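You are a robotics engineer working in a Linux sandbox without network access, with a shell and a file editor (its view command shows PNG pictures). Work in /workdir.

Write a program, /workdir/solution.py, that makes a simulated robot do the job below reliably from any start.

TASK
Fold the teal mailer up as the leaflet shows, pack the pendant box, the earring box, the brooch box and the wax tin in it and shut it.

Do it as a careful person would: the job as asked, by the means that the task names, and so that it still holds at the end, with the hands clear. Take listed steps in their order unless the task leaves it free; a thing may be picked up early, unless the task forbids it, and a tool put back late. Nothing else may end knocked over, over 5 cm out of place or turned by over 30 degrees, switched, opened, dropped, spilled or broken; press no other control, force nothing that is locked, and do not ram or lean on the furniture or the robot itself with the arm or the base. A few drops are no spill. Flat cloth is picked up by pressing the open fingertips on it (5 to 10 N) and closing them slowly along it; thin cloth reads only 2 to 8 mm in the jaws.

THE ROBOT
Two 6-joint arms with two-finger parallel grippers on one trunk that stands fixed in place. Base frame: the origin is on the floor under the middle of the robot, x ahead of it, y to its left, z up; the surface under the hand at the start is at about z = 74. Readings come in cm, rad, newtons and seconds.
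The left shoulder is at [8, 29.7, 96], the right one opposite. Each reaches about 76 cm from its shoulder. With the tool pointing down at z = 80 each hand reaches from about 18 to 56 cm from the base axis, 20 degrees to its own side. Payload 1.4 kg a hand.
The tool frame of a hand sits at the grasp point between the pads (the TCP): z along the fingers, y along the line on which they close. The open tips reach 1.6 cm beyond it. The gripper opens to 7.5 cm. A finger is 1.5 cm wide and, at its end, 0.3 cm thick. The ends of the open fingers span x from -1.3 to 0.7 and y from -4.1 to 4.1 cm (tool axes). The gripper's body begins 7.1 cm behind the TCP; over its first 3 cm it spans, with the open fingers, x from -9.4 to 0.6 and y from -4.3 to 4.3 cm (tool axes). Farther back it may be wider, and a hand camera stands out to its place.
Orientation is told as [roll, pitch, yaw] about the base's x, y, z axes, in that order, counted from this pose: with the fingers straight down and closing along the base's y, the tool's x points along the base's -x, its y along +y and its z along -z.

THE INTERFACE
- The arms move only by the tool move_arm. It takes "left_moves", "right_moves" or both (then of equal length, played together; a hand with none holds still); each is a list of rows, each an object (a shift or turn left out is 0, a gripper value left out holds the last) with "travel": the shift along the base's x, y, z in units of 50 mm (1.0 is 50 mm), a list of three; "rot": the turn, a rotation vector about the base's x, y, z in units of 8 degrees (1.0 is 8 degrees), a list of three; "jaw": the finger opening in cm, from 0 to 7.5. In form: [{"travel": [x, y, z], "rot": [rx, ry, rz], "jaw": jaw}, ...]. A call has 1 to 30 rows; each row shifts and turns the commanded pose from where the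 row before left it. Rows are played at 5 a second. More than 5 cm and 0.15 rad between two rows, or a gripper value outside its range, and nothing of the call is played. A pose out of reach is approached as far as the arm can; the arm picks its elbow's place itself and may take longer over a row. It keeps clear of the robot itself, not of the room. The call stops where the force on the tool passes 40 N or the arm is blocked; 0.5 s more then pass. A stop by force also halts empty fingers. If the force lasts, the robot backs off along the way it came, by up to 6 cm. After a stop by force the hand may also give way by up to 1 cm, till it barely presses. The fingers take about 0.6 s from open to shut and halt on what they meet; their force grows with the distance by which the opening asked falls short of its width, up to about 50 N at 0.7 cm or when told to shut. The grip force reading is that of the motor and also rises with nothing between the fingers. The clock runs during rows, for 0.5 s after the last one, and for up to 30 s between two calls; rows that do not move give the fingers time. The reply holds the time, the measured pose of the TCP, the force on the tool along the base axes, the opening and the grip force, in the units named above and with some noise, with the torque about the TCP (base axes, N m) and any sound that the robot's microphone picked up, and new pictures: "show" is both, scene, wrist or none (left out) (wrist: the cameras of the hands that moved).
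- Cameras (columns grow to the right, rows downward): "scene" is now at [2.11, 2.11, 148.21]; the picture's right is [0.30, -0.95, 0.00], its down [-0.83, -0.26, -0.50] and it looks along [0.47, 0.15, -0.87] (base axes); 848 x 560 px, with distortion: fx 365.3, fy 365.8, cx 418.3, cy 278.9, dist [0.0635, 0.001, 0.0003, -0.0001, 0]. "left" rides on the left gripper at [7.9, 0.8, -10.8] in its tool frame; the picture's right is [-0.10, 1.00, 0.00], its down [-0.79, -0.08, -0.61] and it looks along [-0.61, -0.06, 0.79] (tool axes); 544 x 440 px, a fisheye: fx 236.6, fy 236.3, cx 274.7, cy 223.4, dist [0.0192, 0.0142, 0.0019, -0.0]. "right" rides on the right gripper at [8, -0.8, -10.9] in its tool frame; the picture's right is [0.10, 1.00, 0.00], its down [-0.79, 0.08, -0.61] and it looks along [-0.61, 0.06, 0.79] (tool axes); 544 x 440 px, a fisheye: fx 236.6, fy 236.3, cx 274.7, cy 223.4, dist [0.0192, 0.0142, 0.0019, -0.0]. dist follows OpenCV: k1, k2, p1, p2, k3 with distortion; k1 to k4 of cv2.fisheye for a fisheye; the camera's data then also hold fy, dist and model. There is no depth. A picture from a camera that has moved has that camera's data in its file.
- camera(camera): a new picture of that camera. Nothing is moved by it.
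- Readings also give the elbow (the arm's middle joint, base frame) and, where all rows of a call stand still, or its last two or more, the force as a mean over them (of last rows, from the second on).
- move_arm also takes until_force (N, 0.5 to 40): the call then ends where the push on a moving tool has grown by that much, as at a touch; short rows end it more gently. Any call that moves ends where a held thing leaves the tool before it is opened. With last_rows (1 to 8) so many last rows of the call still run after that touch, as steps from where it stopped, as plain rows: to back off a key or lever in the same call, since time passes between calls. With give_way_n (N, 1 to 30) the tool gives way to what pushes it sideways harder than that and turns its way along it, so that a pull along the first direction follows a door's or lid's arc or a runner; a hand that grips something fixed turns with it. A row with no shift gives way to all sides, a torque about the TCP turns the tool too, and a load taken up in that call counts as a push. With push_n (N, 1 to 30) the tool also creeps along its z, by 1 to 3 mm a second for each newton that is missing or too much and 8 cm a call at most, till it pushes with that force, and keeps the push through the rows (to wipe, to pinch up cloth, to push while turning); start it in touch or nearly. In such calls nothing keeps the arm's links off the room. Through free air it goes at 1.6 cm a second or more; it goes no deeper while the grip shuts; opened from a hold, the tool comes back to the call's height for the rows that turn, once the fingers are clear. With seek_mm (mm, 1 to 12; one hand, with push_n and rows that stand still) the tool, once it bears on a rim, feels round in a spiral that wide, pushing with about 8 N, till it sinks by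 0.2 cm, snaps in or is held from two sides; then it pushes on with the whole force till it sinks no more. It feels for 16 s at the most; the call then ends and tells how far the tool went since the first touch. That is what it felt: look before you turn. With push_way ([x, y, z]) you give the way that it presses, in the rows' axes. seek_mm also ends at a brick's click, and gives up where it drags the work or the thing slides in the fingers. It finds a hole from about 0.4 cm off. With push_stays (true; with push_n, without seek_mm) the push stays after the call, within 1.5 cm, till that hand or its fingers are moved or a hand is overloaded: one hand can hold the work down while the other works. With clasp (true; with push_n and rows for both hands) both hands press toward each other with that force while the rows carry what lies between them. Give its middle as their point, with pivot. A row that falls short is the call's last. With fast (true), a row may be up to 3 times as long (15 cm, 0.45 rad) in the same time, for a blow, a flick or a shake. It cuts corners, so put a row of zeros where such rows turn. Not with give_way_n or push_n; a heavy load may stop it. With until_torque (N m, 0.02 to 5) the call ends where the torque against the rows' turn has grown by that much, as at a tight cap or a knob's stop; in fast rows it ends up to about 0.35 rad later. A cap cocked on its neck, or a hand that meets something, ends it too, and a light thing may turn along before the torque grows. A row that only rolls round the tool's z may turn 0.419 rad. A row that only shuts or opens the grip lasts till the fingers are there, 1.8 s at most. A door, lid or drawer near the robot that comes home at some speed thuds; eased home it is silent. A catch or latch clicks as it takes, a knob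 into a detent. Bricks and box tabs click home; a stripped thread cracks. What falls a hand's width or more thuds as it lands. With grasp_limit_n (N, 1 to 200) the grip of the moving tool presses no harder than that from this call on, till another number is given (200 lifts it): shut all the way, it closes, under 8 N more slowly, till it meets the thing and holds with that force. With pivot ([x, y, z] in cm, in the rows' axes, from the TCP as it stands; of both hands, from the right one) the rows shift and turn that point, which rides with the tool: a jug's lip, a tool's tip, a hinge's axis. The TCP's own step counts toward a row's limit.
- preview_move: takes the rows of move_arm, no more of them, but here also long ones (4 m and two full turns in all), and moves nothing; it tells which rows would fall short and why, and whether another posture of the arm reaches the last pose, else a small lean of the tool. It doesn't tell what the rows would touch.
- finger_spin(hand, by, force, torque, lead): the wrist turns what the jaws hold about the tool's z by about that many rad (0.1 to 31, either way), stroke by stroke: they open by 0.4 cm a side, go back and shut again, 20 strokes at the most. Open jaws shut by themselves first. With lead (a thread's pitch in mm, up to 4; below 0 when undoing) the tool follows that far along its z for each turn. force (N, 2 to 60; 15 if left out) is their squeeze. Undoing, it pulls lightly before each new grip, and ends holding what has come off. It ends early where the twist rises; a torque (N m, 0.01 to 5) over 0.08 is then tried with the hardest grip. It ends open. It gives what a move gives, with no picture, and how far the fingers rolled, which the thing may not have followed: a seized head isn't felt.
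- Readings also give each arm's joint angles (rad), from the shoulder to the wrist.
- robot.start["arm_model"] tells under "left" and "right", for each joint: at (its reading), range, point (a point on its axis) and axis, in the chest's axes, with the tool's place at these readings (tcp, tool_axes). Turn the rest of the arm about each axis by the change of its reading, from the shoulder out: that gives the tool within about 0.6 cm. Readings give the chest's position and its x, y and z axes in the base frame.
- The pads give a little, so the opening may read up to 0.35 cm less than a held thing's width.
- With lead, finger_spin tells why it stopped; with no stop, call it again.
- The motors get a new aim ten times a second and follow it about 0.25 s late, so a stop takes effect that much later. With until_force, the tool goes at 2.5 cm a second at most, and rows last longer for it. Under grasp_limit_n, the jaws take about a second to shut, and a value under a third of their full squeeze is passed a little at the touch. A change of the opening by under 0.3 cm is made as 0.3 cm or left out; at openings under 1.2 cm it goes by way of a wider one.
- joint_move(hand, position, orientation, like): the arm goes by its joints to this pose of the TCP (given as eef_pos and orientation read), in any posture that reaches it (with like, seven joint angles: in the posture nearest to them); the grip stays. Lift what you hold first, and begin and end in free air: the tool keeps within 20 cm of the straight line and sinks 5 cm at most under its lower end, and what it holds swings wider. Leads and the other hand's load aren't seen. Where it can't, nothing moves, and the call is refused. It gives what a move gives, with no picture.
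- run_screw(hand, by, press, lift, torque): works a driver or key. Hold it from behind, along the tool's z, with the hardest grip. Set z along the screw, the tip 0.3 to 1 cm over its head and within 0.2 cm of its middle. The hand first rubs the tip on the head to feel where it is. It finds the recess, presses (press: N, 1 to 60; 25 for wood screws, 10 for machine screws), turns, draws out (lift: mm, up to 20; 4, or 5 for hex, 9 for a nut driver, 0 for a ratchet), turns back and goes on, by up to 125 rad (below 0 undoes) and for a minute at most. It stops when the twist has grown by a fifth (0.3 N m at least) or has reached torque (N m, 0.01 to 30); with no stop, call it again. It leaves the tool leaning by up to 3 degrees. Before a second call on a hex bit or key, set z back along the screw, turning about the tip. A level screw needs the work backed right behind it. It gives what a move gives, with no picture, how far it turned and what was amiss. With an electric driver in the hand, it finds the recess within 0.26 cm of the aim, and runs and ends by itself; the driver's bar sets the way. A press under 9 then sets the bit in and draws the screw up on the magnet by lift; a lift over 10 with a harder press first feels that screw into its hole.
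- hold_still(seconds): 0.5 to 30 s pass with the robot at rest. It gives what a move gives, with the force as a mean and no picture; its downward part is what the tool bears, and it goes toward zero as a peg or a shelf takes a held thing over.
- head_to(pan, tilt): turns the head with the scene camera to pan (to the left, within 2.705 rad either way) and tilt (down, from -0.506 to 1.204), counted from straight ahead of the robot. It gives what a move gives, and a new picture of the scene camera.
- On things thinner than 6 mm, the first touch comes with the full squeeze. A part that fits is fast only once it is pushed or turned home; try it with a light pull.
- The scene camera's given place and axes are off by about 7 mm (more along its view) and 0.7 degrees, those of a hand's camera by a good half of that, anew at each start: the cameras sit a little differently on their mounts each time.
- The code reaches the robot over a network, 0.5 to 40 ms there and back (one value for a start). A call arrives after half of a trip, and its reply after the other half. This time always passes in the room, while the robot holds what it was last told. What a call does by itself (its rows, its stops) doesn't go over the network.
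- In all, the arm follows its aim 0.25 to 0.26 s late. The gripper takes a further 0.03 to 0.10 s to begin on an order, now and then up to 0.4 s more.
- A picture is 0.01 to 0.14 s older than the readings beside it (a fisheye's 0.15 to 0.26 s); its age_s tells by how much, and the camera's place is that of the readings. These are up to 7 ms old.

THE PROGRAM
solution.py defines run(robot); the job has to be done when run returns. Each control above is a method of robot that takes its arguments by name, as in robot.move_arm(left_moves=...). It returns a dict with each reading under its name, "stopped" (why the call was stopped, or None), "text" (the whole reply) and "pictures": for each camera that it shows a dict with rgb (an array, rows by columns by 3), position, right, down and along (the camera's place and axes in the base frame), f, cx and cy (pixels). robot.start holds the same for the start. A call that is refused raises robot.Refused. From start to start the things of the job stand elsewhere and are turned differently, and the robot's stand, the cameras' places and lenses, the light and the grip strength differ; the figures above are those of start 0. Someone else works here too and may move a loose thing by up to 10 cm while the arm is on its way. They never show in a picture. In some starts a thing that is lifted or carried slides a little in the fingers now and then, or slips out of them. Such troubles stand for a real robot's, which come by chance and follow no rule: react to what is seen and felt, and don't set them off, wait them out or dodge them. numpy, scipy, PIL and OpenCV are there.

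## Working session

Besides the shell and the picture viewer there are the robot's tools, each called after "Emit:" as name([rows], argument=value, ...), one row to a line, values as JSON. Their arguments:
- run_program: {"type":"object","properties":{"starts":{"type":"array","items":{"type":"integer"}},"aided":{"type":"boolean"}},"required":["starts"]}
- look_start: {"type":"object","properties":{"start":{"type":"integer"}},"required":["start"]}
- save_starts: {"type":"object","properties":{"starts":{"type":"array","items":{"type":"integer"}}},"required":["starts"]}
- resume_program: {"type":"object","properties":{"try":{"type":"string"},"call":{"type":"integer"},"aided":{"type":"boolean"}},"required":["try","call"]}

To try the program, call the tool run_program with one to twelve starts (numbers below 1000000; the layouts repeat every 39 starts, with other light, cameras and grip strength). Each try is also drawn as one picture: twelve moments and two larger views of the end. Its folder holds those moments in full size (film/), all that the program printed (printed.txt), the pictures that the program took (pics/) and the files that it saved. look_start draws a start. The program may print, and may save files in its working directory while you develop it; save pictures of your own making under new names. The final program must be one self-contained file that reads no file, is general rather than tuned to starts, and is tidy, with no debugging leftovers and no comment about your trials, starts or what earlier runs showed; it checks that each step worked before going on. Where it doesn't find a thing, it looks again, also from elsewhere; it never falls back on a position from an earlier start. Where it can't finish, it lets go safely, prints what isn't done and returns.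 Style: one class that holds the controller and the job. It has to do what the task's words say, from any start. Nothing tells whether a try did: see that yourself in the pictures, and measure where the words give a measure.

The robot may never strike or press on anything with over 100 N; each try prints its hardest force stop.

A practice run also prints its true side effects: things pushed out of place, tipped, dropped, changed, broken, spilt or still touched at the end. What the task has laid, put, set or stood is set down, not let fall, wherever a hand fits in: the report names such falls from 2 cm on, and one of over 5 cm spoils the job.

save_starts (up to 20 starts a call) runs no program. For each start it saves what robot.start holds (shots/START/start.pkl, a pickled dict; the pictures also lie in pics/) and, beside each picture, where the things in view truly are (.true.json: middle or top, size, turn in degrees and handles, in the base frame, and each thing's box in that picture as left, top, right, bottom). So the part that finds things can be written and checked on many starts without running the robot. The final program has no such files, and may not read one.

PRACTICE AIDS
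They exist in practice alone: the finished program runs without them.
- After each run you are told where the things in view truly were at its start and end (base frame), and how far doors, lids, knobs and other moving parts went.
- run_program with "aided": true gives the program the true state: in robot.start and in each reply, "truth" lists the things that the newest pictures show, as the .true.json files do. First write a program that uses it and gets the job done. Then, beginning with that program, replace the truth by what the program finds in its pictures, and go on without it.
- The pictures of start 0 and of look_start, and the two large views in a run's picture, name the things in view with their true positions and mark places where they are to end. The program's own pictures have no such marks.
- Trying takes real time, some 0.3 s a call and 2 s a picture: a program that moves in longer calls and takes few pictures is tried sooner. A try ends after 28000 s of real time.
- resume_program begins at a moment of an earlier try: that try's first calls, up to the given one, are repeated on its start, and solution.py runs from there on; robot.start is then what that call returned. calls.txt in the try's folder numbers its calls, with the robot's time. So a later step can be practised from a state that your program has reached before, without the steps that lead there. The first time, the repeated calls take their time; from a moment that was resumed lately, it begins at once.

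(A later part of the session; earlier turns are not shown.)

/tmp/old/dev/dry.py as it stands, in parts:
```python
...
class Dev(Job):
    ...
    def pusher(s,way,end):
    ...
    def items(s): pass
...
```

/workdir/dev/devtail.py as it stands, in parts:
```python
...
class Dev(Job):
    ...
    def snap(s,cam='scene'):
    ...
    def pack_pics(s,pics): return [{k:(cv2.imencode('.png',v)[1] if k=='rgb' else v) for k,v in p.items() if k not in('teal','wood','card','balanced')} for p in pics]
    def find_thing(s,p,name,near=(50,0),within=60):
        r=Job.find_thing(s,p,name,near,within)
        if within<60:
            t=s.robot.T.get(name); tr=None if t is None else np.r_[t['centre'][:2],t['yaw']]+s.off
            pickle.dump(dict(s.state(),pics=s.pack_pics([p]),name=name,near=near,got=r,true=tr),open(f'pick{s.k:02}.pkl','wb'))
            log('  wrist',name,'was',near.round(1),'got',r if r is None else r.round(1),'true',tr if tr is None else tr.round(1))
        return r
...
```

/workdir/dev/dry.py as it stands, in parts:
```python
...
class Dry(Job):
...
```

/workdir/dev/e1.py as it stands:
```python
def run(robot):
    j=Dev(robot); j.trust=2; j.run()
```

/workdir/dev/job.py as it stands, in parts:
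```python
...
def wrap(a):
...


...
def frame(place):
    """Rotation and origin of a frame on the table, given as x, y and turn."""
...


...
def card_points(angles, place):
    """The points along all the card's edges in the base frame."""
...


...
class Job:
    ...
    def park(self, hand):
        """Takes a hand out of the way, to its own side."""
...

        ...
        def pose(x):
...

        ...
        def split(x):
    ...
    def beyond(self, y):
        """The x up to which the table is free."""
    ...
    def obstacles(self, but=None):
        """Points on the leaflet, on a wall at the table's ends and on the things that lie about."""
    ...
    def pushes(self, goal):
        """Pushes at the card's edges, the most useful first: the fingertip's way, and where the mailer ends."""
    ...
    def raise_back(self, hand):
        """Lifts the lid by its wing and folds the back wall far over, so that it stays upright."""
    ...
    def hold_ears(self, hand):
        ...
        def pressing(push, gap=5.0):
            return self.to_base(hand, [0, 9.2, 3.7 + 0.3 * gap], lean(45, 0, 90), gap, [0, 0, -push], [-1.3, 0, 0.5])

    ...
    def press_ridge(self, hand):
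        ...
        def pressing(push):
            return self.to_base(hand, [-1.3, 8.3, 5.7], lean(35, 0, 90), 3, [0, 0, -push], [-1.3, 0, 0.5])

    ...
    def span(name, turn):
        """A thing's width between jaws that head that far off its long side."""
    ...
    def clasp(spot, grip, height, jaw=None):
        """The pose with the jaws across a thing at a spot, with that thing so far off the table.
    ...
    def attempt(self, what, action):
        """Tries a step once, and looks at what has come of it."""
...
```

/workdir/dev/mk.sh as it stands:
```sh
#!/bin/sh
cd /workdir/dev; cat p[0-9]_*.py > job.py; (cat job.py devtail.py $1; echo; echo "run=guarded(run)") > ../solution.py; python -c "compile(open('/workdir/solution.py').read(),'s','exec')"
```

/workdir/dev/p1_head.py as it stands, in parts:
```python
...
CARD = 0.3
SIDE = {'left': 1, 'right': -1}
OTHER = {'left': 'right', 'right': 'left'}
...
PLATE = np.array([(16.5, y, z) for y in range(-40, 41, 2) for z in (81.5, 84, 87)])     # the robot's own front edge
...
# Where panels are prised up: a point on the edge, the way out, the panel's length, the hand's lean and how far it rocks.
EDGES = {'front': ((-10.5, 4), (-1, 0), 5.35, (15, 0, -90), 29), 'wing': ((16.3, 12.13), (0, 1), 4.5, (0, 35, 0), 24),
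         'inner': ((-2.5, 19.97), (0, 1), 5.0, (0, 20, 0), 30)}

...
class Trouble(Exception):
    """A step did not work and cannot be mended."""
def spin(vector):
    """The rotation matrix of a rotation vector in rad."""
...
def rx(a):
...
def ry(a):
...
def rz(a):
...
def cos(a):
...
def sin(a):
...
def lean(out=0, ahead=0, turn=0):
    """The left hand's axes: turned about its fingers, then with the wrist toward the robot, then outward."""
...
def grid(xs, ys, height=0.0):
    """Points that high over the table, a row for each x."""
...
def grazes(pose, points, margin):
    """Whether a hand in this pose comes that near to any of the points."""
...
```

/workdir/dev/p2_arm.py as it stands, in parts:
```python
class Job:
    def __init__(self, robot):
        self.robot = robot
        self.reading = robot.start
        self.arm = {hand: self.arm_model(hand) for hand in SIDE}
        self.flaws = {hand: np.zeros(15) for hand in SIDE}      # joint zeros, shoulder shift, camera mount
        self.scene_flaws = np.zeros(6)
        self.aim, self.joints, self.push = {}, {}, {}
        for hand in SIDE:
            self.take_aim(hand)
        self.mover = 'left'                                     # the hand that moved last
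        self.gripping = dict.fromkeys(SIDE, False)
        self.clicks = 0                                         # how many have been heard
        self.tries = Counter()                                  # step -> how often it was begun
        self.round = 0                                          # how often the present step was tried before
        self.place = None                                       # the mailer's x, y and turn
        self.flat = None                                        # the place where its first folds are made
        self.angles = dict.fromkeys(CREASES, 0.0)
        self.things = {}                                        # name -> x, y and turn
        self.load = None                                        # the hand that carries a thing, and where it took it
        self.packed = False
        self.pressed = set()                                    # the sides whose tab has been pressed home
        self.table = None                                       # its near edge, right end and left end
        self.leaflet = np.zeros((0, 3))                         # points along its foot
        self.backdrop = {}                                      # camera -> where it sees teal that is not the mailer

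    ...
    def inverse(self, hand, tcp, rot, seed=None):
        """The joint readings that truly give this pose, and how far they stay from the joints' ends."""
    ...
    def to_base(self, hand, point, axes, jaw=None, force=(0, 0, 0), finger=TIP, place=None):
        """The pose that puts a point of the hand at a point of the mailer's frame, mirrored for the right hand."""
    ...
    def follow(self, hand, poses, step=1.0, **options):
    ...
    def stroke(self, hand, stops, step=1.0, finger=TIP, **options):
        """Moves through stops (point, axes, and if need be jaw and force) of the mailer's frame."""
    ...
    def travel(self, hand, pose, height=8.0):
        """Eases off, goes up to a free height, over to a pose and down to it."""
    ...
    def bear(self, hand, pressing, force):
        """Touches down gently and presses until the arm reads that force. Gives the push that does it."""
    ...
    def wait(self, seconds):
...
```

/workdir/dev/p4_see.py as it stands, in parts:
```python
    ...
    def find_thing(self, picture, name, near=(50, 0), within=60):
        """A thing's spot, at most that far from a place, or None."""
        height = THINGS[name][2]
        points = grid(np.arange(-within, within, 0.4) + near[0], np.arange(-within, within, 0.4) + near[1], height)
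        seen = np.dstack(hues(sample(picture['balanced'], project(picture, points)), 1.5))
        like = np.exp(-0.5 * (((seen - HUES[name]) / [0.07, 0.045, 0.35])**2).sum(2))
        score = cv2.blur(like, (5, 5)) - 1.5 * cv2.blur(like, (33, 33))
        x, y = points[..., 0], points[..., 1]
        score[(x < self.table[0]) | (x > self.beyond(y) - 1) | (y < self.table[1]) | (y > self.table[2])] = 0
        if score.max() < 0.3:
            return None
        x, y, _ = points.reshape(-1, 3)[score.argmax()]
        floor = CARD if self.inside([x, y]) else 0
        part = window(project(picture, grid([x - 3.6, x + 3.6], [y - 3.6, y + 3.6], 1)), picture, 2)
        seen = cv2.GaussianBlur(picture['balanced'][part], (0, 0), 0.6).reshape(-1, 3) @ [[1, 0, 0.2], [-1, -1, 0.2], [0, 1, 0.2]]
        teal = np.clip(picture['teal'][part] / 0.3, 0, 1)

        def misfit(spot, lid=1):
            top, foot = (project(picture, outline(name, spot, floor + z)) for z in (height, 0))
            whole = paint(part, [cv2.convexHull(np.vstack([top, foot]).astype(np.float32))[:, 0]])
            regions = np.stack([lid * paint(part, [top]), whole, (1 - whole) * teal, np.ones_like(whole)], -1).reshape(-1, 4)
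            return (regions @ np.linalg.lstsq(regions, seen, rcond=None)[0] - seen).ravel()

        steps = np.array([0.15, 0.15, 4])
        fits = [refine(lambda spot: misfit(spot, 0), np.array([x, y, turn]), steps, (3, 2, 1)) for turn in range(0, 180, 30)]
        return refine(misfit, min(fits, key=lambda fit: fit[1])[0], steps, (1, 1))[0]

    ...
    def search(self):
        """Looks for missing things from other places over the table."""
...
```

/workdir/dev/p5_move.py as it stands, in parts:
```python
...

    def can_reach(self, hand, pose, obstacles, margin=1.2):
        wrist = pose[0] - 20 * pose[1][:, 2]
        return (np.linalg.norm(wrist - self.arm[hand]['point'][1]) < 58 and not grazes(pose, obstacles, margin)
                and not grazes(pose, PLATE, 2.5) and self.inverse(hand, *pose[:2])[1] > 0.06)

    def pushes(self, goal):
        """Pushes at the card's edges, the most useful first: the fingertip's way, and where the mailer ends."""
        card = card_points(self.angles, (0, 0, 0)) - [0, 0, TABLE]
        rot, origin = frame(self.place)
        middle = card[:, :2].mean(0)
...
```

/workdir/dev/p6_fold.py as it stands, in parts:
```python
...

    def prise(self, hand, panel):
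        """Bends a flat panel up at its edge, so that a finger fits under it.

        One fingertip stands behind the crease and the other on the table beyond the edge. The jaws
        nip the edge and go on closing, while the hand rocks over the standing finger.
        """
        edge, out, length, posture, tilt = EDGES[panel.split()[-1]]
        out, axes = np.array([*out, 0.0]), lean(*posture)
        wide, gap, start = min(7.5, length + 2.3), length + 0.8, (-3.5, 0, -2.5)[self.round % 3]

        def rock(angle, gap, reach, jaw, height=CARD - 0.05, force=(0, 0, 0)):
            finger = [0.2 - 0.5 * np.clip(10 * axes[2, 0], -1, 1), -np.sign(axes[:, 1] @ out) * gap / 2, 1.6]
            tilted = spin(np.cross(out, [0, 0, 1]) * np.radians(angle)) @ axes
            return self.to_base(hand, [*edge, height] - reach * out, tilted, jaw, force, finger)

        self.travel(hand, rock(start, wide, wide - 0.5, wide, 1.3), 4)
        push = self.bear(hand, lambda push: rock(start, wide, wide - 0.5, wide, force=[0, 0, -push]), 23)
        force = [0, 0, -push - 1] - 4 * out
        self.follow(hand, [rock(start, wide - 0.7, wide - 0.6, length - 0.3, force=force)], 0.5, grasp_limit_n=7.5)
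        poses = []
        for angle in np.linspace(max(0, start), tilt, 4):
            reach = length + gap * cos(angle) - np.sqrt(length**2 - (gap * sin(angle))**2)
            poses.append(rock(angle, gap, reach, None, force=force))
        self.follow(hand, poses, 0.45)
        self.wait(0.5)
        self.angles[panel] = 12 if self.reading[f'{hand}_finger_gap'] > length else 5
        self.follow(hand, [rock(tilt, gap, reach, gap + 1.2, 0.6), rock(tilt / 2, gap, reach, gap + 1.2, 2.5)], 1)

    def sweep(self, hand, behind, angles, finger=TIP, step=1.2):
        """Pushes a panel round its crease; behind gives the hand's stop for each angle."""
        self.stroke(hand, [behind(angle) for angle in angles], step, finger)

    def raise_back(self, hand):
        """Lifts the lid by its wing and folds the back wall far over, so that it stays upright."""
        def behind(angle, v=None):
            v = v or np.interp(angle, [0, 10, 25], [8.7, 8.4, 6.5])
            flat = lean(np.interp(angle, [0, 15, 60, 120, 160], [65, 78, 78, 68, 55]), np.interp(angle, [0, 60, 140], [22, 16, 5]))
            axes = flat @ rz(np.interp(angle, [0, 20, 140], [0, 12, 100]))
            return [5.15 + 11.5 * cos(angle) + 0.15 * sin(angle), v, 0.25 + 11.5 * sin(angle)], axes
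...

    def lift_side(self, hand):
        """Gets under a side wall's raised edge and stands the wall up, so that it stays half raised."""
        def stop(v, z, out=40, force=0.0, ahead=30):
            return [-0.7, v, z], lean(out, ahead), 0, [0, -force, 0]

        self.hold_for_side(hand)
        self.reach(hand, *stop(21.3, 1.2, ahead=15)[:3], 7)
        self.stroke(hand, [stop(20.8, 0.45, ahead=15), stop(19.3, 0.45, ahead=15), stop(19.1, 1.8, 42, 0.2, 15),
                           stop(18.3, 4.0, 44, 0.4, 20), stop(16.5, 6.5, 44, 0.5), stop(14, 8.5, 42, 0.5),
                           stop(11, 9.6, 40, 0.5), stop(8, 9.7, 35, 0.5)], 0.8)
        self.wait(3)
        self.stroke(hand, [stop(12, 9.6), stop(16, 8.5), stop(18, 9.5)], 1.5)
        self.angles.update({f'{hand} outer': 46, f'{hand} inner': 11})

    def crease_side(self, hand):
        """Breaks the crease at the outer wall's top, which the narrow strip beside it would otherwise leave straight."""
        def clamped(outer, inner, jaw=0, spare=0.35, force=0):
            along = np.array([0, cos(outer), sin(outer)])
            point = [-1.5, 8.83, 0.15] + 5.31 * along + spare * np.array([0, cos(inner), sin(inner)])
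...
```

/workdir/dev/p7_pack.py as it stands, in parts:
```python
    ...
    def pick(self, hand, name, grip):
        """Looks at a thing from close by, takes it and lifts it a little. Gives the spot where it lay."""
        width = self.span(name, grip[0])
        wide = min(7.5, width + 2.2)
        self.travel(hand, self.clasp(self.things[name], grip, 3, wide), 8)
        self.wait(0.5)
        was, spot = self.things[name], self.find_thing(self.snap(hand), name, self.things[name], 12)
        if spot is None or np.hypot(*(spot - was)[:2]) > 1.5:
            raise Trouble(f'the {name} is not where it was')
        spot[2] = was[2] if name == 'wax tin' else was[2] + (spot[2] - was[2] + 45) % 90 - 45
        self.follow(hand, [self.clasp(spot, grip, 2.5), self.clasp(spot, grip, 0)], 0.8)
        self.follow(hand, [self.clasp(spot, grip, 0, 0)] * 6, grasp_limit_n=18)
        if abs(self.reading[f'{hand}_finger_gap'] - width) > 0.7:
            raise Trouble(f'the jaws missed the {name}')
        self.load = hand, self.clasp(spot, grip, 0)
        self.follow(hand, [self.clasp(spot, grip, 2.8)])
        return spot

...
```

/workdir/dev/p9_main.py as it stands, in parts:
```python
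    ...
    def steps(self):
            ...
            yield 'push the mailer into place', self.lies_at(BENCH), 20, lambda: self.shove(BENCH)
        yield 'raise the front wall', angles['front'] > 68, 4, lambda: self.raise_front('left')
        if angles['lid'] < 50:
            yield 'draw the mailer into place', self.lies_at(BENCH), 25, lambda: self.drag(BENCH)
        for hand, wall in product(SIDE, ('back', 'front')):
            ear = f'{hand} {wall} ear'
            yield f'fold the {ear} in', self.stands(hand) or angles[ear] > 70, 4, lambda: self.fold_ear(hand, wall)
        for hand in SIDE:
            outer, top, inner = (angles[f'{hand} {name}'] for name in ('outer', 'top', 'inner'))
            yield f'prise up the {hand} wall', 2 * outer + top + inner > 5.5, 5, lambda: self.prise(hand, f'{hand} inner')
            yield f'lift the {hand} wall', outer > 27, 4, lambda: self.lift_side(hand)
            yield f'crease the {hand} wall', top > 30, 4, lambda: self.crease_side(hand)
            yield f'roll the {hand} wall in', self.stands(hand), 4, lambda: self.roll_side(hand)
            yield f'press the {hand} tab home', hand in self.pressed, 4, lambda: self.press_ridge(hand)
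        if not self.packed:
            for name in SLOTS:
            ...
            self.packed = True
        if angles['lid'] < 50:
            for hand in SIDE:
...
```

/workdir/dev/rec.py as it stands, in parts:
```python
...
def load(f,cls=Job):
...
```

Emit:
resume_program(try="063_start33", call=111, aided=true)

```text
start 33: the program ran to its end; ended at 407 s after 211 calls; force stops 0; side effects: none; picture: runs/064_start33/film.png
truly, at the start (base frame, cm): teal mailer middle [42.1, 2.7, 74.1], turned -84.0 degrees; pendant box middle [45.8, 27.1, 74.9], turned -30.0 degrees; teal mailer inside top [42.5, 2.7, 74.3], turned -84.0 degrees; earring box middle [59.0, -16.9, 74.9], turned -66.0 degrees; brooch box middle [55.1, -24.2, 74.9], turned 57.0 degrees; wax tin middle [47.3, 19.7, 74.8], turned -55.0 degrees; teal mailer right front ear middle [35.5, -8.7, 74.1], turned to -0.0 degrees (shut 90.0, open 0.0); teal mailer right outer wall middle [43.2, -8.8, 74.1], turned to -0.0 degrees (shut 90.0, open 0.0); teal mailer front wall middle [34.4, 1.9, 74.1], turned to 0.0 degrees (shut 90.0, open 0.0); teal mailer right wall top middle [43.5, -11.7, 74.1], turned to -0.0 degrees (shut 90.0, open 0.0); teal mailer right inner wall middle [43.8, -14.6, 74.1], turned to -0.0 degrees (shut 90.0, open 0.0); teal mailer right back ear middle [50.8, -7.2, 74.1], turned to 0.0 degrees (shut 90.0, open 0.0); teal mailer left front ear middle [33.5, 12.6, 74.1], turned to -0.0 degrees (shut 90.0, open 0.0); teal mailer back wall middle [49.9, 3.4, 74.1], turned to -0.0 degrees (shut 90.0, open 0.0); teal mailer left outer wall middle [41.0, 14.1, 74.1], turned to -0.0 degrees (shut 90.0, open 0.0); teal mailer right lid wing middle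 [58.5, -5.4, 74.1], turned to 0.0 degrees (shut 90.0, open 0.0)
truly, at the end (base frame, cm): teal mailer middle [43.4, -0.6, 74.2], turned -86.0 degrees; pendant box middle [45.8, 27.1, 74.9], turned -30.0 degrees; teal mailer inside top [43.8, -0.5, 74.3], turned -86.0 degrees; earring box middle [37.8, -30.5, 74.9], turned -91.0 degrees; brooch box middle [47.9, -30.7, 74.9], turned 89.0 degrees; wax tin middle [49.1, 35.0, 74.8], turned -41.0 degrees; teal mailer left inner wall middle [42.1, 16.8, 74.2], turned to 0.1 degrees (shut 90.0, open 0.0); teal mailer right inner wall middle [44.7, -17.9, 74.2], turned to -0.0 degrees (shut 90.0, open 0.0); teal mailer right front ear middle [36.6, -11.8, 74.2], turned to 0.6 degrees (shut 90.0, open 0.0); teal mailer left wall top middle [42.3, 13.9, 74.2], turned to 1.4 degrees (shut 90.0, open 0.0); teal mailer right wall top middle [44.5, -15.0, 74.2], turned to -0.0 degrees (shut 90.0, open 0.0); teal mailer left front ear middle [35.0, 9.6, 74.2], turned to 0.2 degrees (shut 90.0, open 0.0); teal mailer right outer wall middle [44.3, -12.0, 74.2], turned to 0.0 degrees (shut 90.0, open 0.0); teal mailer left outer wall middle [42.6, 10.9, 74.2], turned to -0.0 degrees (shut 90.0, open 0.0); teal mailer left back ear middle [50.3, 10.7, 74.2], turned to 0.2 degrees (shut 90.0, open 0.0); teal mailer right back ear middle [51.9, -10.7, 74.2], turned to 0.0 degrees (shut 90.0, open 0.0)
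truly, parts that move: teal mailer right front ear turns from 90 (shut) to 0 (open) degrees: -0 at the start, -0 to 0.6 on the way, 0.6 at the end; teal mailer right outer wall turns from 90 (shut) to 0 (open) degrees: -0 at the start, -0 to 1 on the way, 0 at the end; teal mailer front wall turns from 90 (shut) to 0 (open) degrees: 0 at the start, 0 to 15 on the way, 0.1 at the end; teal mailer right wall top turns from 90 (shut) to 0 (open) degrees: -0 at the start, -0 to -0 on the way, -0 at the end; teal mailer right inner wall turns from 90 (shut) to 0 (open) degrees: -0 at the start, -0 to -0 on the way, -0 at the end; teal mailer right back ear turns from 90 (shut) to 0 (open) degrees: 0 at the start, 0 to 0 on the way, 0 at the end; teal mailer left front ear turns from 90 (shut) to 0 (open) degrees: -0 at the start, -0 to 0.3 on the way, 0.2 at the end; teal mailer back wall turns from 90 (shut) to 0 (open) degrees: -0 at the start, -0 to 0.1 on the way, -0 at the end
```

```bash
cd /workdir/runs; cut -c1-200 064_start33/log.txt
```

```text
[0.03 3.05]
52 cmd 1.26 [1.25, 1.25, 1.25, 1.25, 1.25, 1.25] [-0.03  0.07  0.11]
55 cmd 0.99 [0.997, 0.997, 0.997, 0.997, 0.997, 0.997] [-0.07 -0.02  0.09]
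57 cmd 0.76 [0.744, 0.744, 0.744, 0.744, 0.744, 0.744] [ 0.04 -0.01  0.03]
58.3 cmd 0.51 [0.497, 0.497, 0.499, 0.499, 0.499, 0.499] [-0.07 -0.11 -0.09]
front -5.5 0: push 4 tq 0.86 g5.98/2 a0.0 d[0. 0.] | g5.06/0 a0.8 d[1.9 0.3] | g5.06/0 a0.8 d[1.9 0.3] |
front -4 0: push 9 tq 0.75 g6.04/5 a0.7 d[-0.1  0. ] | g5.84/7 a14.4 d[0. 0.] | g5.84/6 a14.5 d[0. 0.] |
front -2.5 0: push 12 tq 0.64 g6.68/4 a0.3 d[-0.1  0. ] | g6.43/10 a14.3 d[-0.1  0. ] | g6.43/11 a14.3 d[-0.1  0. ] |
front -1 0: push 16 tq -0.01 g7.05/8 a0.4 d[-0.1 -0.1] | g6.98/5 a13.7 d[-0.1  0. ] | g6.98/4 a13.7 d[-0.1  0. ] |
front 0.5 0: push 15 tq -0.98 g6.97/8 a0.8 d[0.1 0. ] | g5.81/0 a0.1 d[0. 0.] | g5.13/0 a0.1 d[0. 0.] |
front -5.5 1: push 8 tq 0.78 g6.54/1 a0.1 d[0. 0.] | g4.96/0 a0.1 d[0.1 0. ] | g4.96/0 a0.1 d[0.1 0. ] |
front -4 1: push 11 tq 0.71 g6.47/2 a0.3 d[0. 0.] | g5.73/10 a13.2 d[0. 0.] | g5.73/11 a13.1 d[0. 0.] |
front -2.5 1: push 12 tq 0.75 g6.85/10 a0.1 d[-0.4 -0.1] | g6.77/5 a15.0 d[-0.4 -0.1] | g6.77/5 a15.0 d[-0.4 -0.1] |
front -1 1: push 14 tq -0.77 g7.00/4 a0.7 d[-0.1  0. ] | g6.65/14 a14.2 d[-0.1  0. ] | g6.35/14 a14.0 d[-0.1  0. ] |
front 0.5 1: push 17 tq -0.91 g7.01/8 a0.8 d[0. 0.] | g6.95/5 a12.7 d[0. 0.] | g6.95/4 a12.7 d[0. 0.] |
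left inner -5.5 0: push 7 tq 0.74 g5.74/6 a0.0 d[0. 0.] | g4.70/6 a9.3 d[ 0.2 -1.3] | g4.69/6 a9.2 d[ 0.2 -1.3] |
left inner -4 0: push 15 tq 0.79 g6.42/7 a0.9 d[-0.1  0.4] | g6.15/11 a8.5 d[-0.1  0.4] | g6.15/11 a8.5 d[-0.1  0.4] |
left inner -2.5 0: push 17 tq 0.07 g6.73/12 a0.0 d[0.  0.1] | g6.68/8 a7.7 d[0.  0.1] | g6.68/8 a7.7 d[0.  0.1] |
left inner -1 0: push 16 tq -0.83 g6.71/16 a0.7 d[0. 0.] | g6.18/13 a8.3 d[0. 0.] | g5.82/13 a8.4 d[0. 0.] |
left inner 0.5 0: push 18 tq -0.96 g6.67/18 a0.5 d[0. 0.] | g6.65/4 a6.1 d[0. 0.] | g6.65/4 a6.1 d[0. 0.] |
left inner -5.5 1: push 10 tq 0.76 g6.25/1 a0.3 d[0. 0.] | g5.60/9 a8.2 d[0.1 0.1] | g5.60/8 a8.2 d[0.1 0.1] |
left inner -4 1: push 13 tq 0.79 g6.67/4 a-0.1 d[-0.1  0.3] | g6.31/11 a8.4 d[-0.1  0.3] | g6.30/10 a8.5 d[-0.1  0.3] |
left inner -2.5 1: push 16 tq 0.01 g6.92/5 a-0.1 d[-0.1  0.2] | g6.33/12 a8.7 d[-0.1  0.2] | g5.96/13 a8.4 d[-0.1  0.2] |
left inner -1 1: push 19 tq -0.97 g6.92/4 a0.1 d[0. 0.] | g6.61/14 a8.5 d[0. 0.] | g6.31/15 a8.3 d[0. 0.] |
left inner 0.5 1: push 17 tq -0.84 g6.85/20 a0.7 d[0. 0.] | g6.40/12 a7.1 d[0. 0.] | g6.02/12 a7.2 d[0. 0.] |
```

```bash
cd /workdir/dev; cat > ed.py <<'E'
def sub(f,a,b,n=1):
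    s=open(f).read(); assert s.count(a)>=1,(f,a); open(f,'w').write(s.replace(a,b) if n==0 else s.replace(a,b,n))
def redef(f,name,new):
    "replace a method (or module function) by new text"
    import re
    s=open(f).read(); m=re.search(r'^( *)(@staticmethod\n *)?def '+name+r'\(',s,re.M); ind=m.group(1)
    e=re.search(r'^'+ind+r'(def |@|# ----)|^(def|class) |^[A-Z_]+(, [A-Z_]+)* = ',s[m.end():],re.M); end=m.end()+e.start() if e else len(s)
    tail=s[m.start():end]; gap=tail[len(tail.rstrip('\n')):]
    open(f,'w').write(s[:m.start()]+(new.strip('\n')+gap if new else '')+s[end:])
E
python - <<'E'
from ed import *
redef('p6_fold.py','prise','''
    def prise(self, hand, panel):
        """Bends a flat panel up at its edge, so that a finger fits under it.

        One fingertip stands behind the crease and the other on the table beyond the edge. The jaws
        nip the edge and go on closing, while the hand rocks over the standing finger.
        """
        edge, out, length, posture, tilt = EDGES[panel.split()[-1]]
        out, axes, wide = np.array([*out, 0.0]), lean(*posture), min(7.5, length + 2.3)
        hinge = np.cross(out, [0, 0, 1])

        def rock(angle, gap, reach, jaw, height=CARD - 0.05, down=0, inward=0):
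            finger = [0.2 - 0.5 * np.clip(10 * axes[2, 0], -1, 1), -np.sign(axes[:, 1] @ out) * gap / 2, 1.6]
            return self.to_base(hand, [*edge, height] - reach * out, spin(hinge * np.radians(angle)) @ axes, jaw,
                                [0, 0, -down] - inward * out, finger)

        def standing(push):
            return rock(start, wide, wide - 0.5, wide, down=push)

        start = -5.5
        self.travel(hand, rock(start, wide, wide - 0.5, wide, 1.6), 4)
        push = self.bear(hand, standing, 22)
        axis = rz(self.place[2]) @ (hinge * [SIDE[hand], 1, 1])
        while start < 1.5 and axis @ self.reading[f'{hand}_wrist_torque'] > 0.35:      # all the load is on the outer finger
            start, push = start + 1, push + 1.5 + (22 - self.reading[f'{hand}_force'][2]) / 2
            self.follow(hand, [standing(push)])
        start += (0, -1.5, 1)[self.round % 3]
        self.follow(hand, [rock(start, wide - 0.7, wide - 0.6, length - 0.3, down=push + 1, inward=4)], 0.5, grasp_limit_n=7.5)
        gap, poses = max(length + 0.5, self.reading[f'{hand}_finger_gap'] - 0.6), []
        for angle in np.linspace(start + 2.5, tilt, 4):
            reach = length + gap * cos(angle) - np.sqrt(length**2 - (gap * sin(angle))**2)
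            poses.append(rock(angle, gap, reach, None, down=push + 1, inward=4))
        self.follow(hand, poses, 0.45)
        self.wait(0.5)
        self.angles[panel] = 14 if self.reading[f'{hand}_finger_gap'] > length else 5
        jaw = min(7.5, gap + 1.2)
        self.follow(hand, [rock(tilt, gap, reach, jaw, 0.6), rock(tilt / 2, gap, reach, jaw, 2.5)], grasp_limit_n=200)
''')
redef('p6_fold.py','lift_side','''
    def lift_side(self, hand):
        """Gets under a side wall while the other hand tips the mailer, and stands it up, so that it stays half raised."""
        def stop(v, z, out=40, force=0.0, ahead=30):
            return [-0.7, v, z], lean(out, ahead), 0, [0, -force, 0]

        other = OTHER[hand]
        self.hold_front(other)
        self.reach(hand, *stop(22, 0.9, ahead=15)[:3], 7)
        self.follow(other, [self.on_front(other, tip=5)], 0.4)
        self.stroke(hand, [stop(21, 0.7, ahead=15), stop(19.1, 0.7, ahead=15)], 0.8)
        self.follow(other, [self.on_front(other), self.on_front(other, down=6)], 0.4)
        self.stroke(hand, [stop(19.0, 1.8, 42, 0.2, 15), stop(18.3, 4.0, 44, 0.4, 20), stop(16.5, 6.5, 44, 0.5),
                           stop(14, 8.5, 42, 0.5), stop(11, 9.6, 40, 0.5), stop(8, 9.7, 35, 0.5)], 0.8)
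        self.wait(3)
        self.stroke(hand, [stop(12, 9.6), stop(16, 8.5), stop(18, 9.5)], 1.5)
        self.angles.update({f'{hand} outer': 45, f'{hand} inner': 8})
''')
redef('p5_move.py','drag','''
    def on_front(self, hand, jaw=0, tip=0, down=0):
        """The pose with the jaws on the standing front wall, with the mailer's other side tipped up by that angle."""
        wall, pivot = self.angles['front'], np.array([0, 20, 0])
        point, axes = np.array([-5.15 - 3.2 * cos(wall), 3.4, 0.15 + 3.2 * sin(wall)]), ry(wall - 90) @ lean(28, 0, -90)
        return self.to_base(hand, pivot + rx(-tip) @ (point - pivot), rx(-tip) @ axes, jaw, [0, 0, -down], [0.7, 0, 1.6])

    def hold_front(self, hand):
        self.travel(hand, self.on_front(hand, 3), 9)
        self.follow(hand, [self.on_front(hand)] * 6, grasp_limit_n=30)

    def drag(self, goal):
        """Takes the mailer by its front wall and draws it to a place."""
        hand = 'left' if self.place[1] > goal[1] else 'right'
        self.hold_front(hand)
        self.place = goal.copy()
        self.follow(hand, [self.on_front(hand)], 0.6)
''')
sub('p1_head.py','''(0, 35, 0), 24),
         'inner': ((-2.5, 19.97), (0, 1), 5.0, (0, 20, 0), 30)}''','(0, 35, 0), 24)}')
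sub('p9_main.py','''            outer, top, inner = (angles[f'{hand} {name}'] for name in ('outer', 'top', 'inner'))
            yield f'prise up the {hand} wall', 2 * outer + top + inner > 5.5, 5, lambda: self.prise(hand, f'{hand} inner')
            yield f'lift the {hand} wall', outer > 27, 4, lambda: self.lift_side(hand)
            yield f'crease the {hand} wall', top > 30, 4, lambda: self.crease_side(hand)
''','''            yield f'lift the {hand} wall', angles[f'{hand} outer'] > 27, 4, lambda: self.lift_side(hand)
            yield f'crease the {hand} wall', angles[f'{hand} top'] > 30, 4, lambda: self.crease_side(hand)
''')
redef('p5_move.py','can_reach','''
    def can_reach(self, hand, pose, obstacles, margin=1.2):
        """Whether a hand gets into a pose, clear of obstacles and with its elbow still bent."""
        if (np.linalg.norm(pose[0] - 20 * pose[1][:, 2] - self.arm[hand]['point'][1]) > 58
                or grazes(pose, obstacles, margin) or grazes(pose, PLATE, 2.5)):
            return False
        q, spare = self.inverse(hand, *pose[:2])
        return spare > 0.06 and q[2] > 0.55
''')
sub('p4_see.py','''        points = grid(np.arange(-within, within, 0.4) + near[0], np.arange(-within, within, 0.4) + near[1], height)
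''','''        span = np.arange(-within - 7, within + 7, 0.4)
        points = grid(span + near[0], span + near[1], height)
''')
sub('p4_see.py','''        if score.max() < 0.3:
''','''        score[np.hypot(x - near[0], y - near[1]) > within] = 0
        if score.max() < (0.3 if within > 10 else 0.12):
''')
sub('p4_see.py','within=60','within=70'); sub('devtail.py','within=60','within=70')
sub('p7_pack.py','''        was, spot = self.things[name], self.find_thing(self.snap(hand), name, self.things[name], 12)
        if spot is None or np.hypot(*(spot - was)[:2]) > 1.5:
            raise Trouble(f'the {name} is not where it was')
''','''        was, spot = self.things[name], self.find_thing(self.snap(hand), name, self.things[name], 3)
        if spot is None or np.hypot(*(spot - was)[:2]) > 1.2:
            if not any(np.hypot(*(doubted - was)[:2]) < 1 for doubted in self.doubted):
                self.doubted.append(was)
                raise Trouble(f'the {name} is not where it was')
            spot = was.copy()
''')
sub('p2_arm.py','''        self.packed = False
''','''        self.doubted = []                                       # spots where a close look has missed a thing once
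        self.packed = False
''')
E
./mk.sh e1.py; python - <<'E'
from rec import *
for f in sorted(glob.glob('/workdir/runs/063_*/pick*.pkl')):
    j,P,d=load(f); r=j.find_thing(P[0],d['name'],d['near'],3); e=None if r is None else (r-d['true']); 
    if 'start1/' in f and d['k']>3 or d['k']>34: continue
    print(f[14:],d['name'][:4],None if r is None else np.r_[e[:2],(e[2]+45)%90-45].round(1))
E
cat > t2.py <<'E'
from dry import *
for n in map(int,sys.argv[1:]):
    j=Dry(n); print(n,'place',j.place,'table',j.table,'flat',j.flat,{k[:4]:v for k,v in j.things.items()}); print(open(f'/tmp/dry{n}.txt').read()[:560])
E
python t2.py 13 16 17 34 15 30
```

```text
063_start1/pick01.pkl pend [-0.2  0.6  0.6]
063_start1/pick02.pkl earr [ 0.1 -0.   0. ]
063_start1/pick03.pkl broo [-3.   0.1  4.2]
063_start12/pick01.pkl earr [0.  0.1 0.1]
063_start12/pick02.pkl broo [ 0.4  0.4 -1.2]
063_start33/pick01.pkl earr [-0.2 -0.3  1.3]
063_start33/pick02.pkl broo [-0.4 -0.1  0.6]
063_start33/pick03.pkl wax  [ 0.4 -0.   2.1]
063_start33/pick22.pkl pend [-0.   0.  -0.4]
063_start33/pick34.pkl wax  [-0.2  0.1 37.3]
13 place [ 41.5 -19.7  -2. ] table (23.5, -46, 59) flat [37.5  0.   0. ] {'pend': array([54.9, 13.6,  2. ]), 'earr': array([ 55.8, -37.3,  83. ]), 'broo': array([ 61.3, -41. , -88. ]), 'wax ': array([ 52.5,   2.1, -57. ])}
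lay the things ready l pend [55. 14.  2.] g[ 0 20  0] -> [38. 31. 90.] 
lay the things ready l wax  [ 52.   2. -57.] g[26. 20.  0.] -> [ 48.  31. -26.] 
lay the things ready TROUBLE no hand can move the earring box set_aside:1272 
lay the things ready TROUBLE no hand can move the earring box set_aside:1272 
lay the things ready TROUBLE no hand can move the earring box set_aside:1272 
lay the things ready TROUBLE no hand can move the earring box set_aside:1272 
lay the things ready TROUBLE no hand can move the earring box set_aside:1272 
lay the things re
16 place [ 39.5 -14.7 -12. ] table (24.7, -46, 59) flat [40.5  0.   0. ] {'pend': array([ 50.4,  12.4, -29. ]), 'earr': array([  56. ,  -33.9, -128. ]), 'broo': array([ 53.3, -41.4,  95. ]), 'wax ': array([ 55.1,  22.8, 141. ])}
lay the things ready l pend [ 50.  12. -29.] g[ 0 20  0] -> [38. 31. 90.] 
lay the things ready l wax  [ 55.  23. 141.] g[-149.   20.    0.] -> [ 48.  31. 149.] 
lay the things ready TROUBLE no hand can move the earring box set_aside:1272 
lay the things ready TROUBLE no hand can move the earring box set_aside:1272 
lay the things ready TROUBLE no hand can move the earring box set_aside:1272 
lay the things ready TROUBLE no hand can move the earring box set_aside:1272 
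lay the things ready TROUBLE no hand can move the earring box set_aside:1272 
lay the 
17 place [ 28.9  11.1 -29. ] table (np.float64(19.0), np.float64(-44.5), np.float64(59.5)) flat [31.5 -2.  -4. ] {'pend': array([ 22.5,  32.1, 115. ]), 'earr': array([ 42.9, -29.2, -37. ]), 'broo': array([ 32.9, -21.6, 106. ]), 'wax ': array([  29.9,   33.5, -177. ])}
lay the things ready r broo [ 33. -22. 106.] g[270  20   0] -> [ 52. -31.  90.] 
lay the things ready l wax  [  30.   34. -177.] g[185.   0.   0.] -> [  48.   31. -185.] 
lay the things ready TROUBLE no hand can move the pendant box set_aside:1272 
lay the things ready TROUBLE no hand can move the pendant box set_aside:1272 
lay the things ready TROUBLE no hand can move the pendant box set_aside:1272 
lay the things ready TROUBLE no hand can move the pendant box set_aside:1272 
lay the things ready TROUBLE no hand can move the pendant box set_aside:1272 
34 place [ 51. -19. 136.] table (34, -46, 59) flat [40.5  0.   0. ] {'pend': array([  58. ,    4.2, -121. ]), 'earr': array([ 69.3, -38.7,  33. ]), 'broo': array([ 73.9, -16.8, 121. ]), 'wax ': array([ 45.9,  11.7, 162. ])}
lay the things ready l pend [  58.    4. -121.] g[90 30  0] -> [ 40.  31. 270.] 
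lay the things ready l wax  [ 46.  12. 162.] g[-187.   20.    0.] -> [ 50.  31. 187.] 
lay the things ready TROUBLE no hand can move the earring box set_aside:1272 
lay the things ready TROUBLE no hand can move the earring box set_aside:1272 
lay the things ready TROUBLE no hand can move the earring box set_aside:1272 
lay the things ready TROUBLE no hand can move the earring box set_aside:1272 
lay the things ready TROUBLE no hand can move the earring box set_aside:1272 
la
15 place [30.8 -2.   8. ] table (18, -46, 59) flat [39.  0.  0.] {'pend': array([ 39.5,  24.4, -26. ]), 'earr': array([ 64.4, -26.7, -37. ]), 'broo': array([ 55.3, -11. , -93. ]), 'wax ': array([47.3, 21.4, 23. ])}
lay the things ready l pend [ 40.  24. -26.] g[ 0 20  0] -> [38. 31. 90.] 
lay the things ready r earr [ 64. -27. -37.] g[ 0 30  0] -> [ 38. -31.  55.] 
lay the things ready r broo [ 55. -11. -93.] g[90 20  0] -> [ 48. -31. 270.] 
lay the things ready l wax  [47. 21. 23.] g[-35.  20.   0.] -> [48. 31. 35.] 
bring the mailer within reach [ 34.8  -1.7 -10.8]
bring the mailer within reach [39.3 -0.2 -5.4]
bring the mailer within reach TROUBLE the left hand cannot reach [ 54. -14.  74.] shove:920 > follow:489 [39.3 -0.2 -5.4]
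bring the mailer within reach TR
30 place [44.3 -7.5 33. ] table (18, -46, 59) flat [38.5  0.   0. ] {'pend': array([ 31.6,  15.9, 152. ]), 'earr': array([ 55.4, -32.3, 157. ]), 'broo': array([ 46.5, -41.3, -98. ]), 'wax ': array([ 41. ,  16.2, -54. ])}
lay the things ready l pend [ 32.  16. 152.] g[180  20   0] -> [38. 31. 90.] 
lay the things ready r earr [ 55. -32. 157.] g[180  30   0] -> [ 38. -31.  90.] 
lay the things ready r broo [ 46. -41. -98.] g[ 0 38  0] -> [ 48. -33. 270.] 
lay the things ready l wax  [ 41.  16. -54.] g[32. 20.  0.] -> [ 48.  31. -32.] 
bring the mailer within reach [43.7 -6.9 31.1]
bring the mailer within reach [42.9 -6.9 26.4]
bring the mailer within reach [42.  -0.9 11.2]
bring the mailer within reach [41.8  0.   8.3]
bring the mailer within reach [42.1 -0.7  8.9]
bring t
```

```bash
cd /workdir/dev; sed -n 9,14p /tmp/dry30.txt; cat > t3.py <<'E'
from dry import *
j=Dry(30); j.place=np.array([42.1,-.7,8.9]); j.things={'pendant box':np.array([38,31,90.]),'earring box':np.array([38,-31,90.]),'brooch box':np.array([48,-33,90.]),'wax tin':np.array([48,31,0.])}
F,O=frame(j.place); P=j.pushes(j.flat); seen=set()
for i,(way,end) in enumerate(P[:600]):
    key=tuple(((np.r_[way[1],74]-O)@F)[:2].round())
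    if key in seen: continue
    seen.add(key); r=j.pusher(way,end); print(i,np.array(key),len(way),end,r and r[0])
    if len(seen)>9: break
j=Dry(17); n='pendant box'; spot=j.things[n]; j.things['wax tin']=np.array([48,31,0.])
card=card_points(j.angles,j.place); ob=j.obstacles(n)
for h in SIDE:
  for turn in(0,90,180,270):
    o=''
    for pitch in(-20,-10,0,10,20,30,38,44):
        ps=[j.clasp(spot,(turn,pitch,0),z,j.span(n,turn)+2) for z in(0,3)]
        o+=f" {pitch}:{'O'*any(grazes(p,ob,.6) for p in ps)}{'P'*any(grazes(p,PLATE,2.5) for p in ps)}{min(j.inverse(h,*p[:2])[1] for p in ps):.2f}"
    print(h,wrap(spot[2]+turn),o)
print(j.arm['left']['range'])
E
python t3.py
```

```text
bring the mailer within reach [42.1 -0.7  8.9]
bring the mailer within reach [42.1  0.2  6.7]
bring the mailer within reach [42.2 -0.2  3.7]
bring the mailer within reach [42.4 -0.7  0.6]
bring the mailer within reach [42.4 -0.   1.3]
bring the mailer within reach [42.2 -0.8  2.9]
0 [ -1. -20.] 3 [42.   0.1  7.6] right
1 [ -7. -14.] 3 [42.1  0.2  6.7] right
2 [ -2. -20.] 3 [42.   0.1  7.2] right
3 [  1. -20.] 3 [42.   0.1  8. ] right
4 [  2. -20.] 3 [41.8  0.1  7.3] right
11 [15. 12.] 3 [42.4 -1.   5.4] None
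15 [17. 12.] 3 [42.3 -1.1  5.2] None
17 [13. 11.] 3 [42.4 -1.1  5.8] right
24 [  7. -14.] 3 [42.  -0.1  9.6] left
27 [-5. 19.] 3 [42.7 -0.1  4. ] left
left 115.0  -20:P0.30 -10:P0.25 0:P0.24 10:P0.27 20:P0.08 30:P-0.13 38:P-0.29 44:P-0.40
left -155.0  -20:P-0.30 -10:P-0.50 0:P-0.64 10:P-0.74 20:P-0.81 30:P-0.87 38:P-0.91 44:-0.94
left -65.0  -20:P0.57 -10:P0.45 0:P0.35 10:P0.28 20:P0.24 30:P0.23 38:P0.27 44:P0.16
left 25.0  -20:P0.76 -10:P0.64 0:P0.46 10:P0.29 20:P0.13 30:P-0.04 38:P-0.16 44:P-0.26
right 115.0  -20:P-1.00 -10:P-1.00 0:P-1.00 10:P-1.00 20:P-1.00 30:P-1.00 38:P-1.00 44:P0.21
right -155.0  -20:P-1.00 -10:P-1.00 0:P-1.00 10:P-1.00 20:P-1.00 30:P-1.00 38:P-1.00 44:-1.00
right -65.0  -20:P-1.00 -10:P-1.00 0:P-1.00 10:P-1.00 20:P-1.00 30:P-1.00 38:P-1.00 44:P-1.00
right 25.0  -20:P-1.00 -10:P-1.00 0:P-1.00 10:P-1.00 20:P-1.00 30:P-1.00 38:P-1.00 44:P-1.00
[[-2.6  3. ]
 [-1.5  2.1]
 [ 0.   3.1]
 [-1.5  1.5]
 [ 0.   3.1]
 [-2.1  2.1]]
```

```bash
cd /workdir/dev; sed -i "s/g=G(); g.m/g=G(); g.info=''; g.m/" rng.py; python rng.py 2>&1 | tail -26
```

```text
multiprocessing.pool.RemoteTraceback: 
"""
Traceback (most recent call last):
  File "/workdir/dev/rng.py", line 21, in one
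    w,_,_,act=next(s for s in g.steps() if not s[1]); assert w==what,(w,what)
                                                             ^^^^^^^
AssertionError: ('pack the wax tin', 'pack the brooch box')
"""

The above exception was the direct cause of the following exception:

Traceback (most recent call last):
  File "/workdir/dev/rng.py", line 28, in <module>
    with mp.Pool(2) as p: print('\n'.join(p.map(one,[s for s in states if not any(k in s[0] for k in('lay ','mailer'))])))
                                          ~~~~~^^^^^^^^^^^^^^^^^^^^^^^^^^^^^^^^^^^^^^^^^^^^^^^^^^^^^^^^^^^^^^^^^^^^^^^^^
AssertionError: ('pack the wax tin', 'pack the brooch box')
```

```bash
cd /workdir/dev; sed -i "s/w,_,_,act=next(s for s in g.steps() if not s\[1\]); assert w==what,(w,what)/w,_,_,act=next(s for s in g.steps() if s[0]==what)/" rng.py; python rng.py 2>&1 | tail -26 | cut -c1-150
```

```text
The mailer is folded, packed and shut.
prise up the front wall          33  33  33  32  23  | 33  33  33  25  15  |
prise up the lid                 33  33  33  33  33  | 33  33  33  33  33e |
raise the back wall              --   3  18  24  24  | --  --  13  22  22  |
raise the front wall             33  33  33  33  33  | 33  33  33  33  33  |
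fold the left back ear in        33  33  33  33  33  | 33  33  33  33  33  |
fold the left front ear in       33  33  33  33  33  | 33  33  33  33  33  |
fold the right back ear in       33  33  33  33  33  | 33  33  33  33  33  |
fold the right front ear in      33  33  33  33  33  | 33  33  33  33  33  |
lift the left wall               33  33  33  33  33  | 33  33  33  33  33  |
crease the left wall             33  33  33  33  33  | 33  33  33  33  33  |
roll the left wall in             4   6   7   8   9  | --  --  --  --  --  |
press the left tab home          --   0   2   3   5  | --  --  --  --  --  |
lift the right wall              33  33  33  33  33  | 33  33  33  33  33  |
crease the right wall            33  33  33  33  33  | 33  33  33  33  33  |
roll the right wall in           32  33  33  33  33  | 26  32  33  33  33  |
press the right tab home         --   0   2   3   5  | --  --  --  --  --  |
pack the wax tin                 27  32  33  33  33  | 22  28  33  33  33  |
pack the brooch box              27  32  33  33  33  | 22  27  33  33  33  |
pack the pendant box             33  33  33  33  33  | 33  33  33  33  33  |
pack the earring box             33  33  33  33  33  | 33  33  33  33  33  |
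fold the left wing in            33  33  33  33  33  | 33  33  33  33  33  |
fold the right wing in           33  33  33  33  33  | 33  33  33  33  33  |
bend the tuck flap               12  15  17  20  23  |  7  11  14  17  21  |
shut the lid                     23  23  23  23  18  | 23  23  23  18  14  |
```

```bash
cd /workdir/dev; python - <<'E'
from ed import *
sub('p6_fold.py','lean(45, 0, 90), gap','rz(-10) @ lean(45, 0, 90), gap')
sub('p6_fold.py','lean(35, 0, 90), 3','rz(-12) @ lean(35, 0, 90), 3')
E
./mk.sh e1.py; cat > t4.py <<'E'
from dry import *
for place in ((29,0,0),(30,0,0),(30,1.5,4),(30,-1.5,-4),(30,1.5,-4),(30,-1.5,4),(32,0,0)):
    j=Dry(); j.fine=1; j.spare_lim=.8; j.place=np.array(place,float); j.park('left'); j.park('right'); j.angles.update({'front':14,'left wing':15})
    print(place,end=' '); j.attempt('back',lambda:j.raise_back('left'))
for place in ((29,0,0),(30,0,0),(32,0,0)):
    j=Dry(); j.fine=1; j.spare_lim=.8; j.place=np.array(place,float); j.park('left'); j.park('right'); print(place,end=' '); j.attempt('front',lambda:j.prise('right','front'))
for n in (10,17,23,0,8): j=Dry(n); print(n,j.table[0],j.place,j.flat,j.beyond(np.arange(-20,21,5)))
E
python t4.py | cut -c1-250; grep -n "def raise_back" job.py
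```

```text
(29, 0, 0) back  r cam/plate 0.0@hold_dow:529;  l spare*10 0.0@raise_ba:1022;  l fing/plate 0.0@raise_ba:1022;  l body/plate 0.0@raise_ba:1022;
(30, 0, 0) back  r cam/plate 0.2@bear:521;  l spare*10 0.4@raise_ba:1022;  l fing/plate 0.0@raise_ba:1022;  l body/plate 0.0@raise_ba:1022;
(30, 1.5, 4) back TROUBLE the left hand cannot reach [22.  7. 81.] raise_back:1022 > sweep:1005 
(30, -1.5, -4) back  r cam/plate 0.0@hold_dow:529;  l fing/plate 0.0@raise_ba:1022;  l body/plate 0.0@raise_ba:1022;
(30, 1.5, -4) back  r cam/plate 0.0@hold_dow:529;  l fing/plate 0.0@raise_ba:1022;  l spare*10 0.6@raise_ba:1022;  l body/plate 0.0@raise_ba:1022;
(30, -1.5, 4) back  l spare*10 0.5@raise_ba:1022;  l fing/plate 0.0@raise_ba:1022;  l body/plate 0.0@raise_ba:1022;
(32, 0, 0) back  l fing/plate 0.0@raise_ba:1022;  l body/plate 0.7@raise_ba:1022;
(29, 0, 0) front  r fing/plate 0.0@prise:985;  r body/plate 0.0@prise:985;
(30, 0, 0) front  r fing/plate 0.0@prise:985;  r body/plate 0.7@bear:521;
(32, 0, 0) front  r fing/plate 1.5@bear:521;
10 18.0 [  33.6    9.9 -112. ] [30.  0.  0.] [60.8 57.5 57.5 57.  57.  57.  57.  57.  57. ]
17 19.0 [ 28.9  11.1 -29. ] [31.5 -2.  -4. ] [70.8 64.2 62.8 61.2 59.8 58.  56.5 55.  55. ]
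23 18 [34.3 -7.9 27. ] [32.5  0.  -4. ] [58.8 59.  59.3 59.5 59.8 60.  60.2 60.5 98.5]
0 19.5 [36.8  8.3 -5. ] [33.  0.  0.] [61.8 59.  59.2 60.5 61.8 63.  64.  65.2 66.5]
8 19.0 [ 29.8   1.1 -36. ] [33.  0. -4.] [62.  61.5 61.5 61.  60.5 60.2 60.  76.  93. ]
1007:    def raise_back(self, hand):
```

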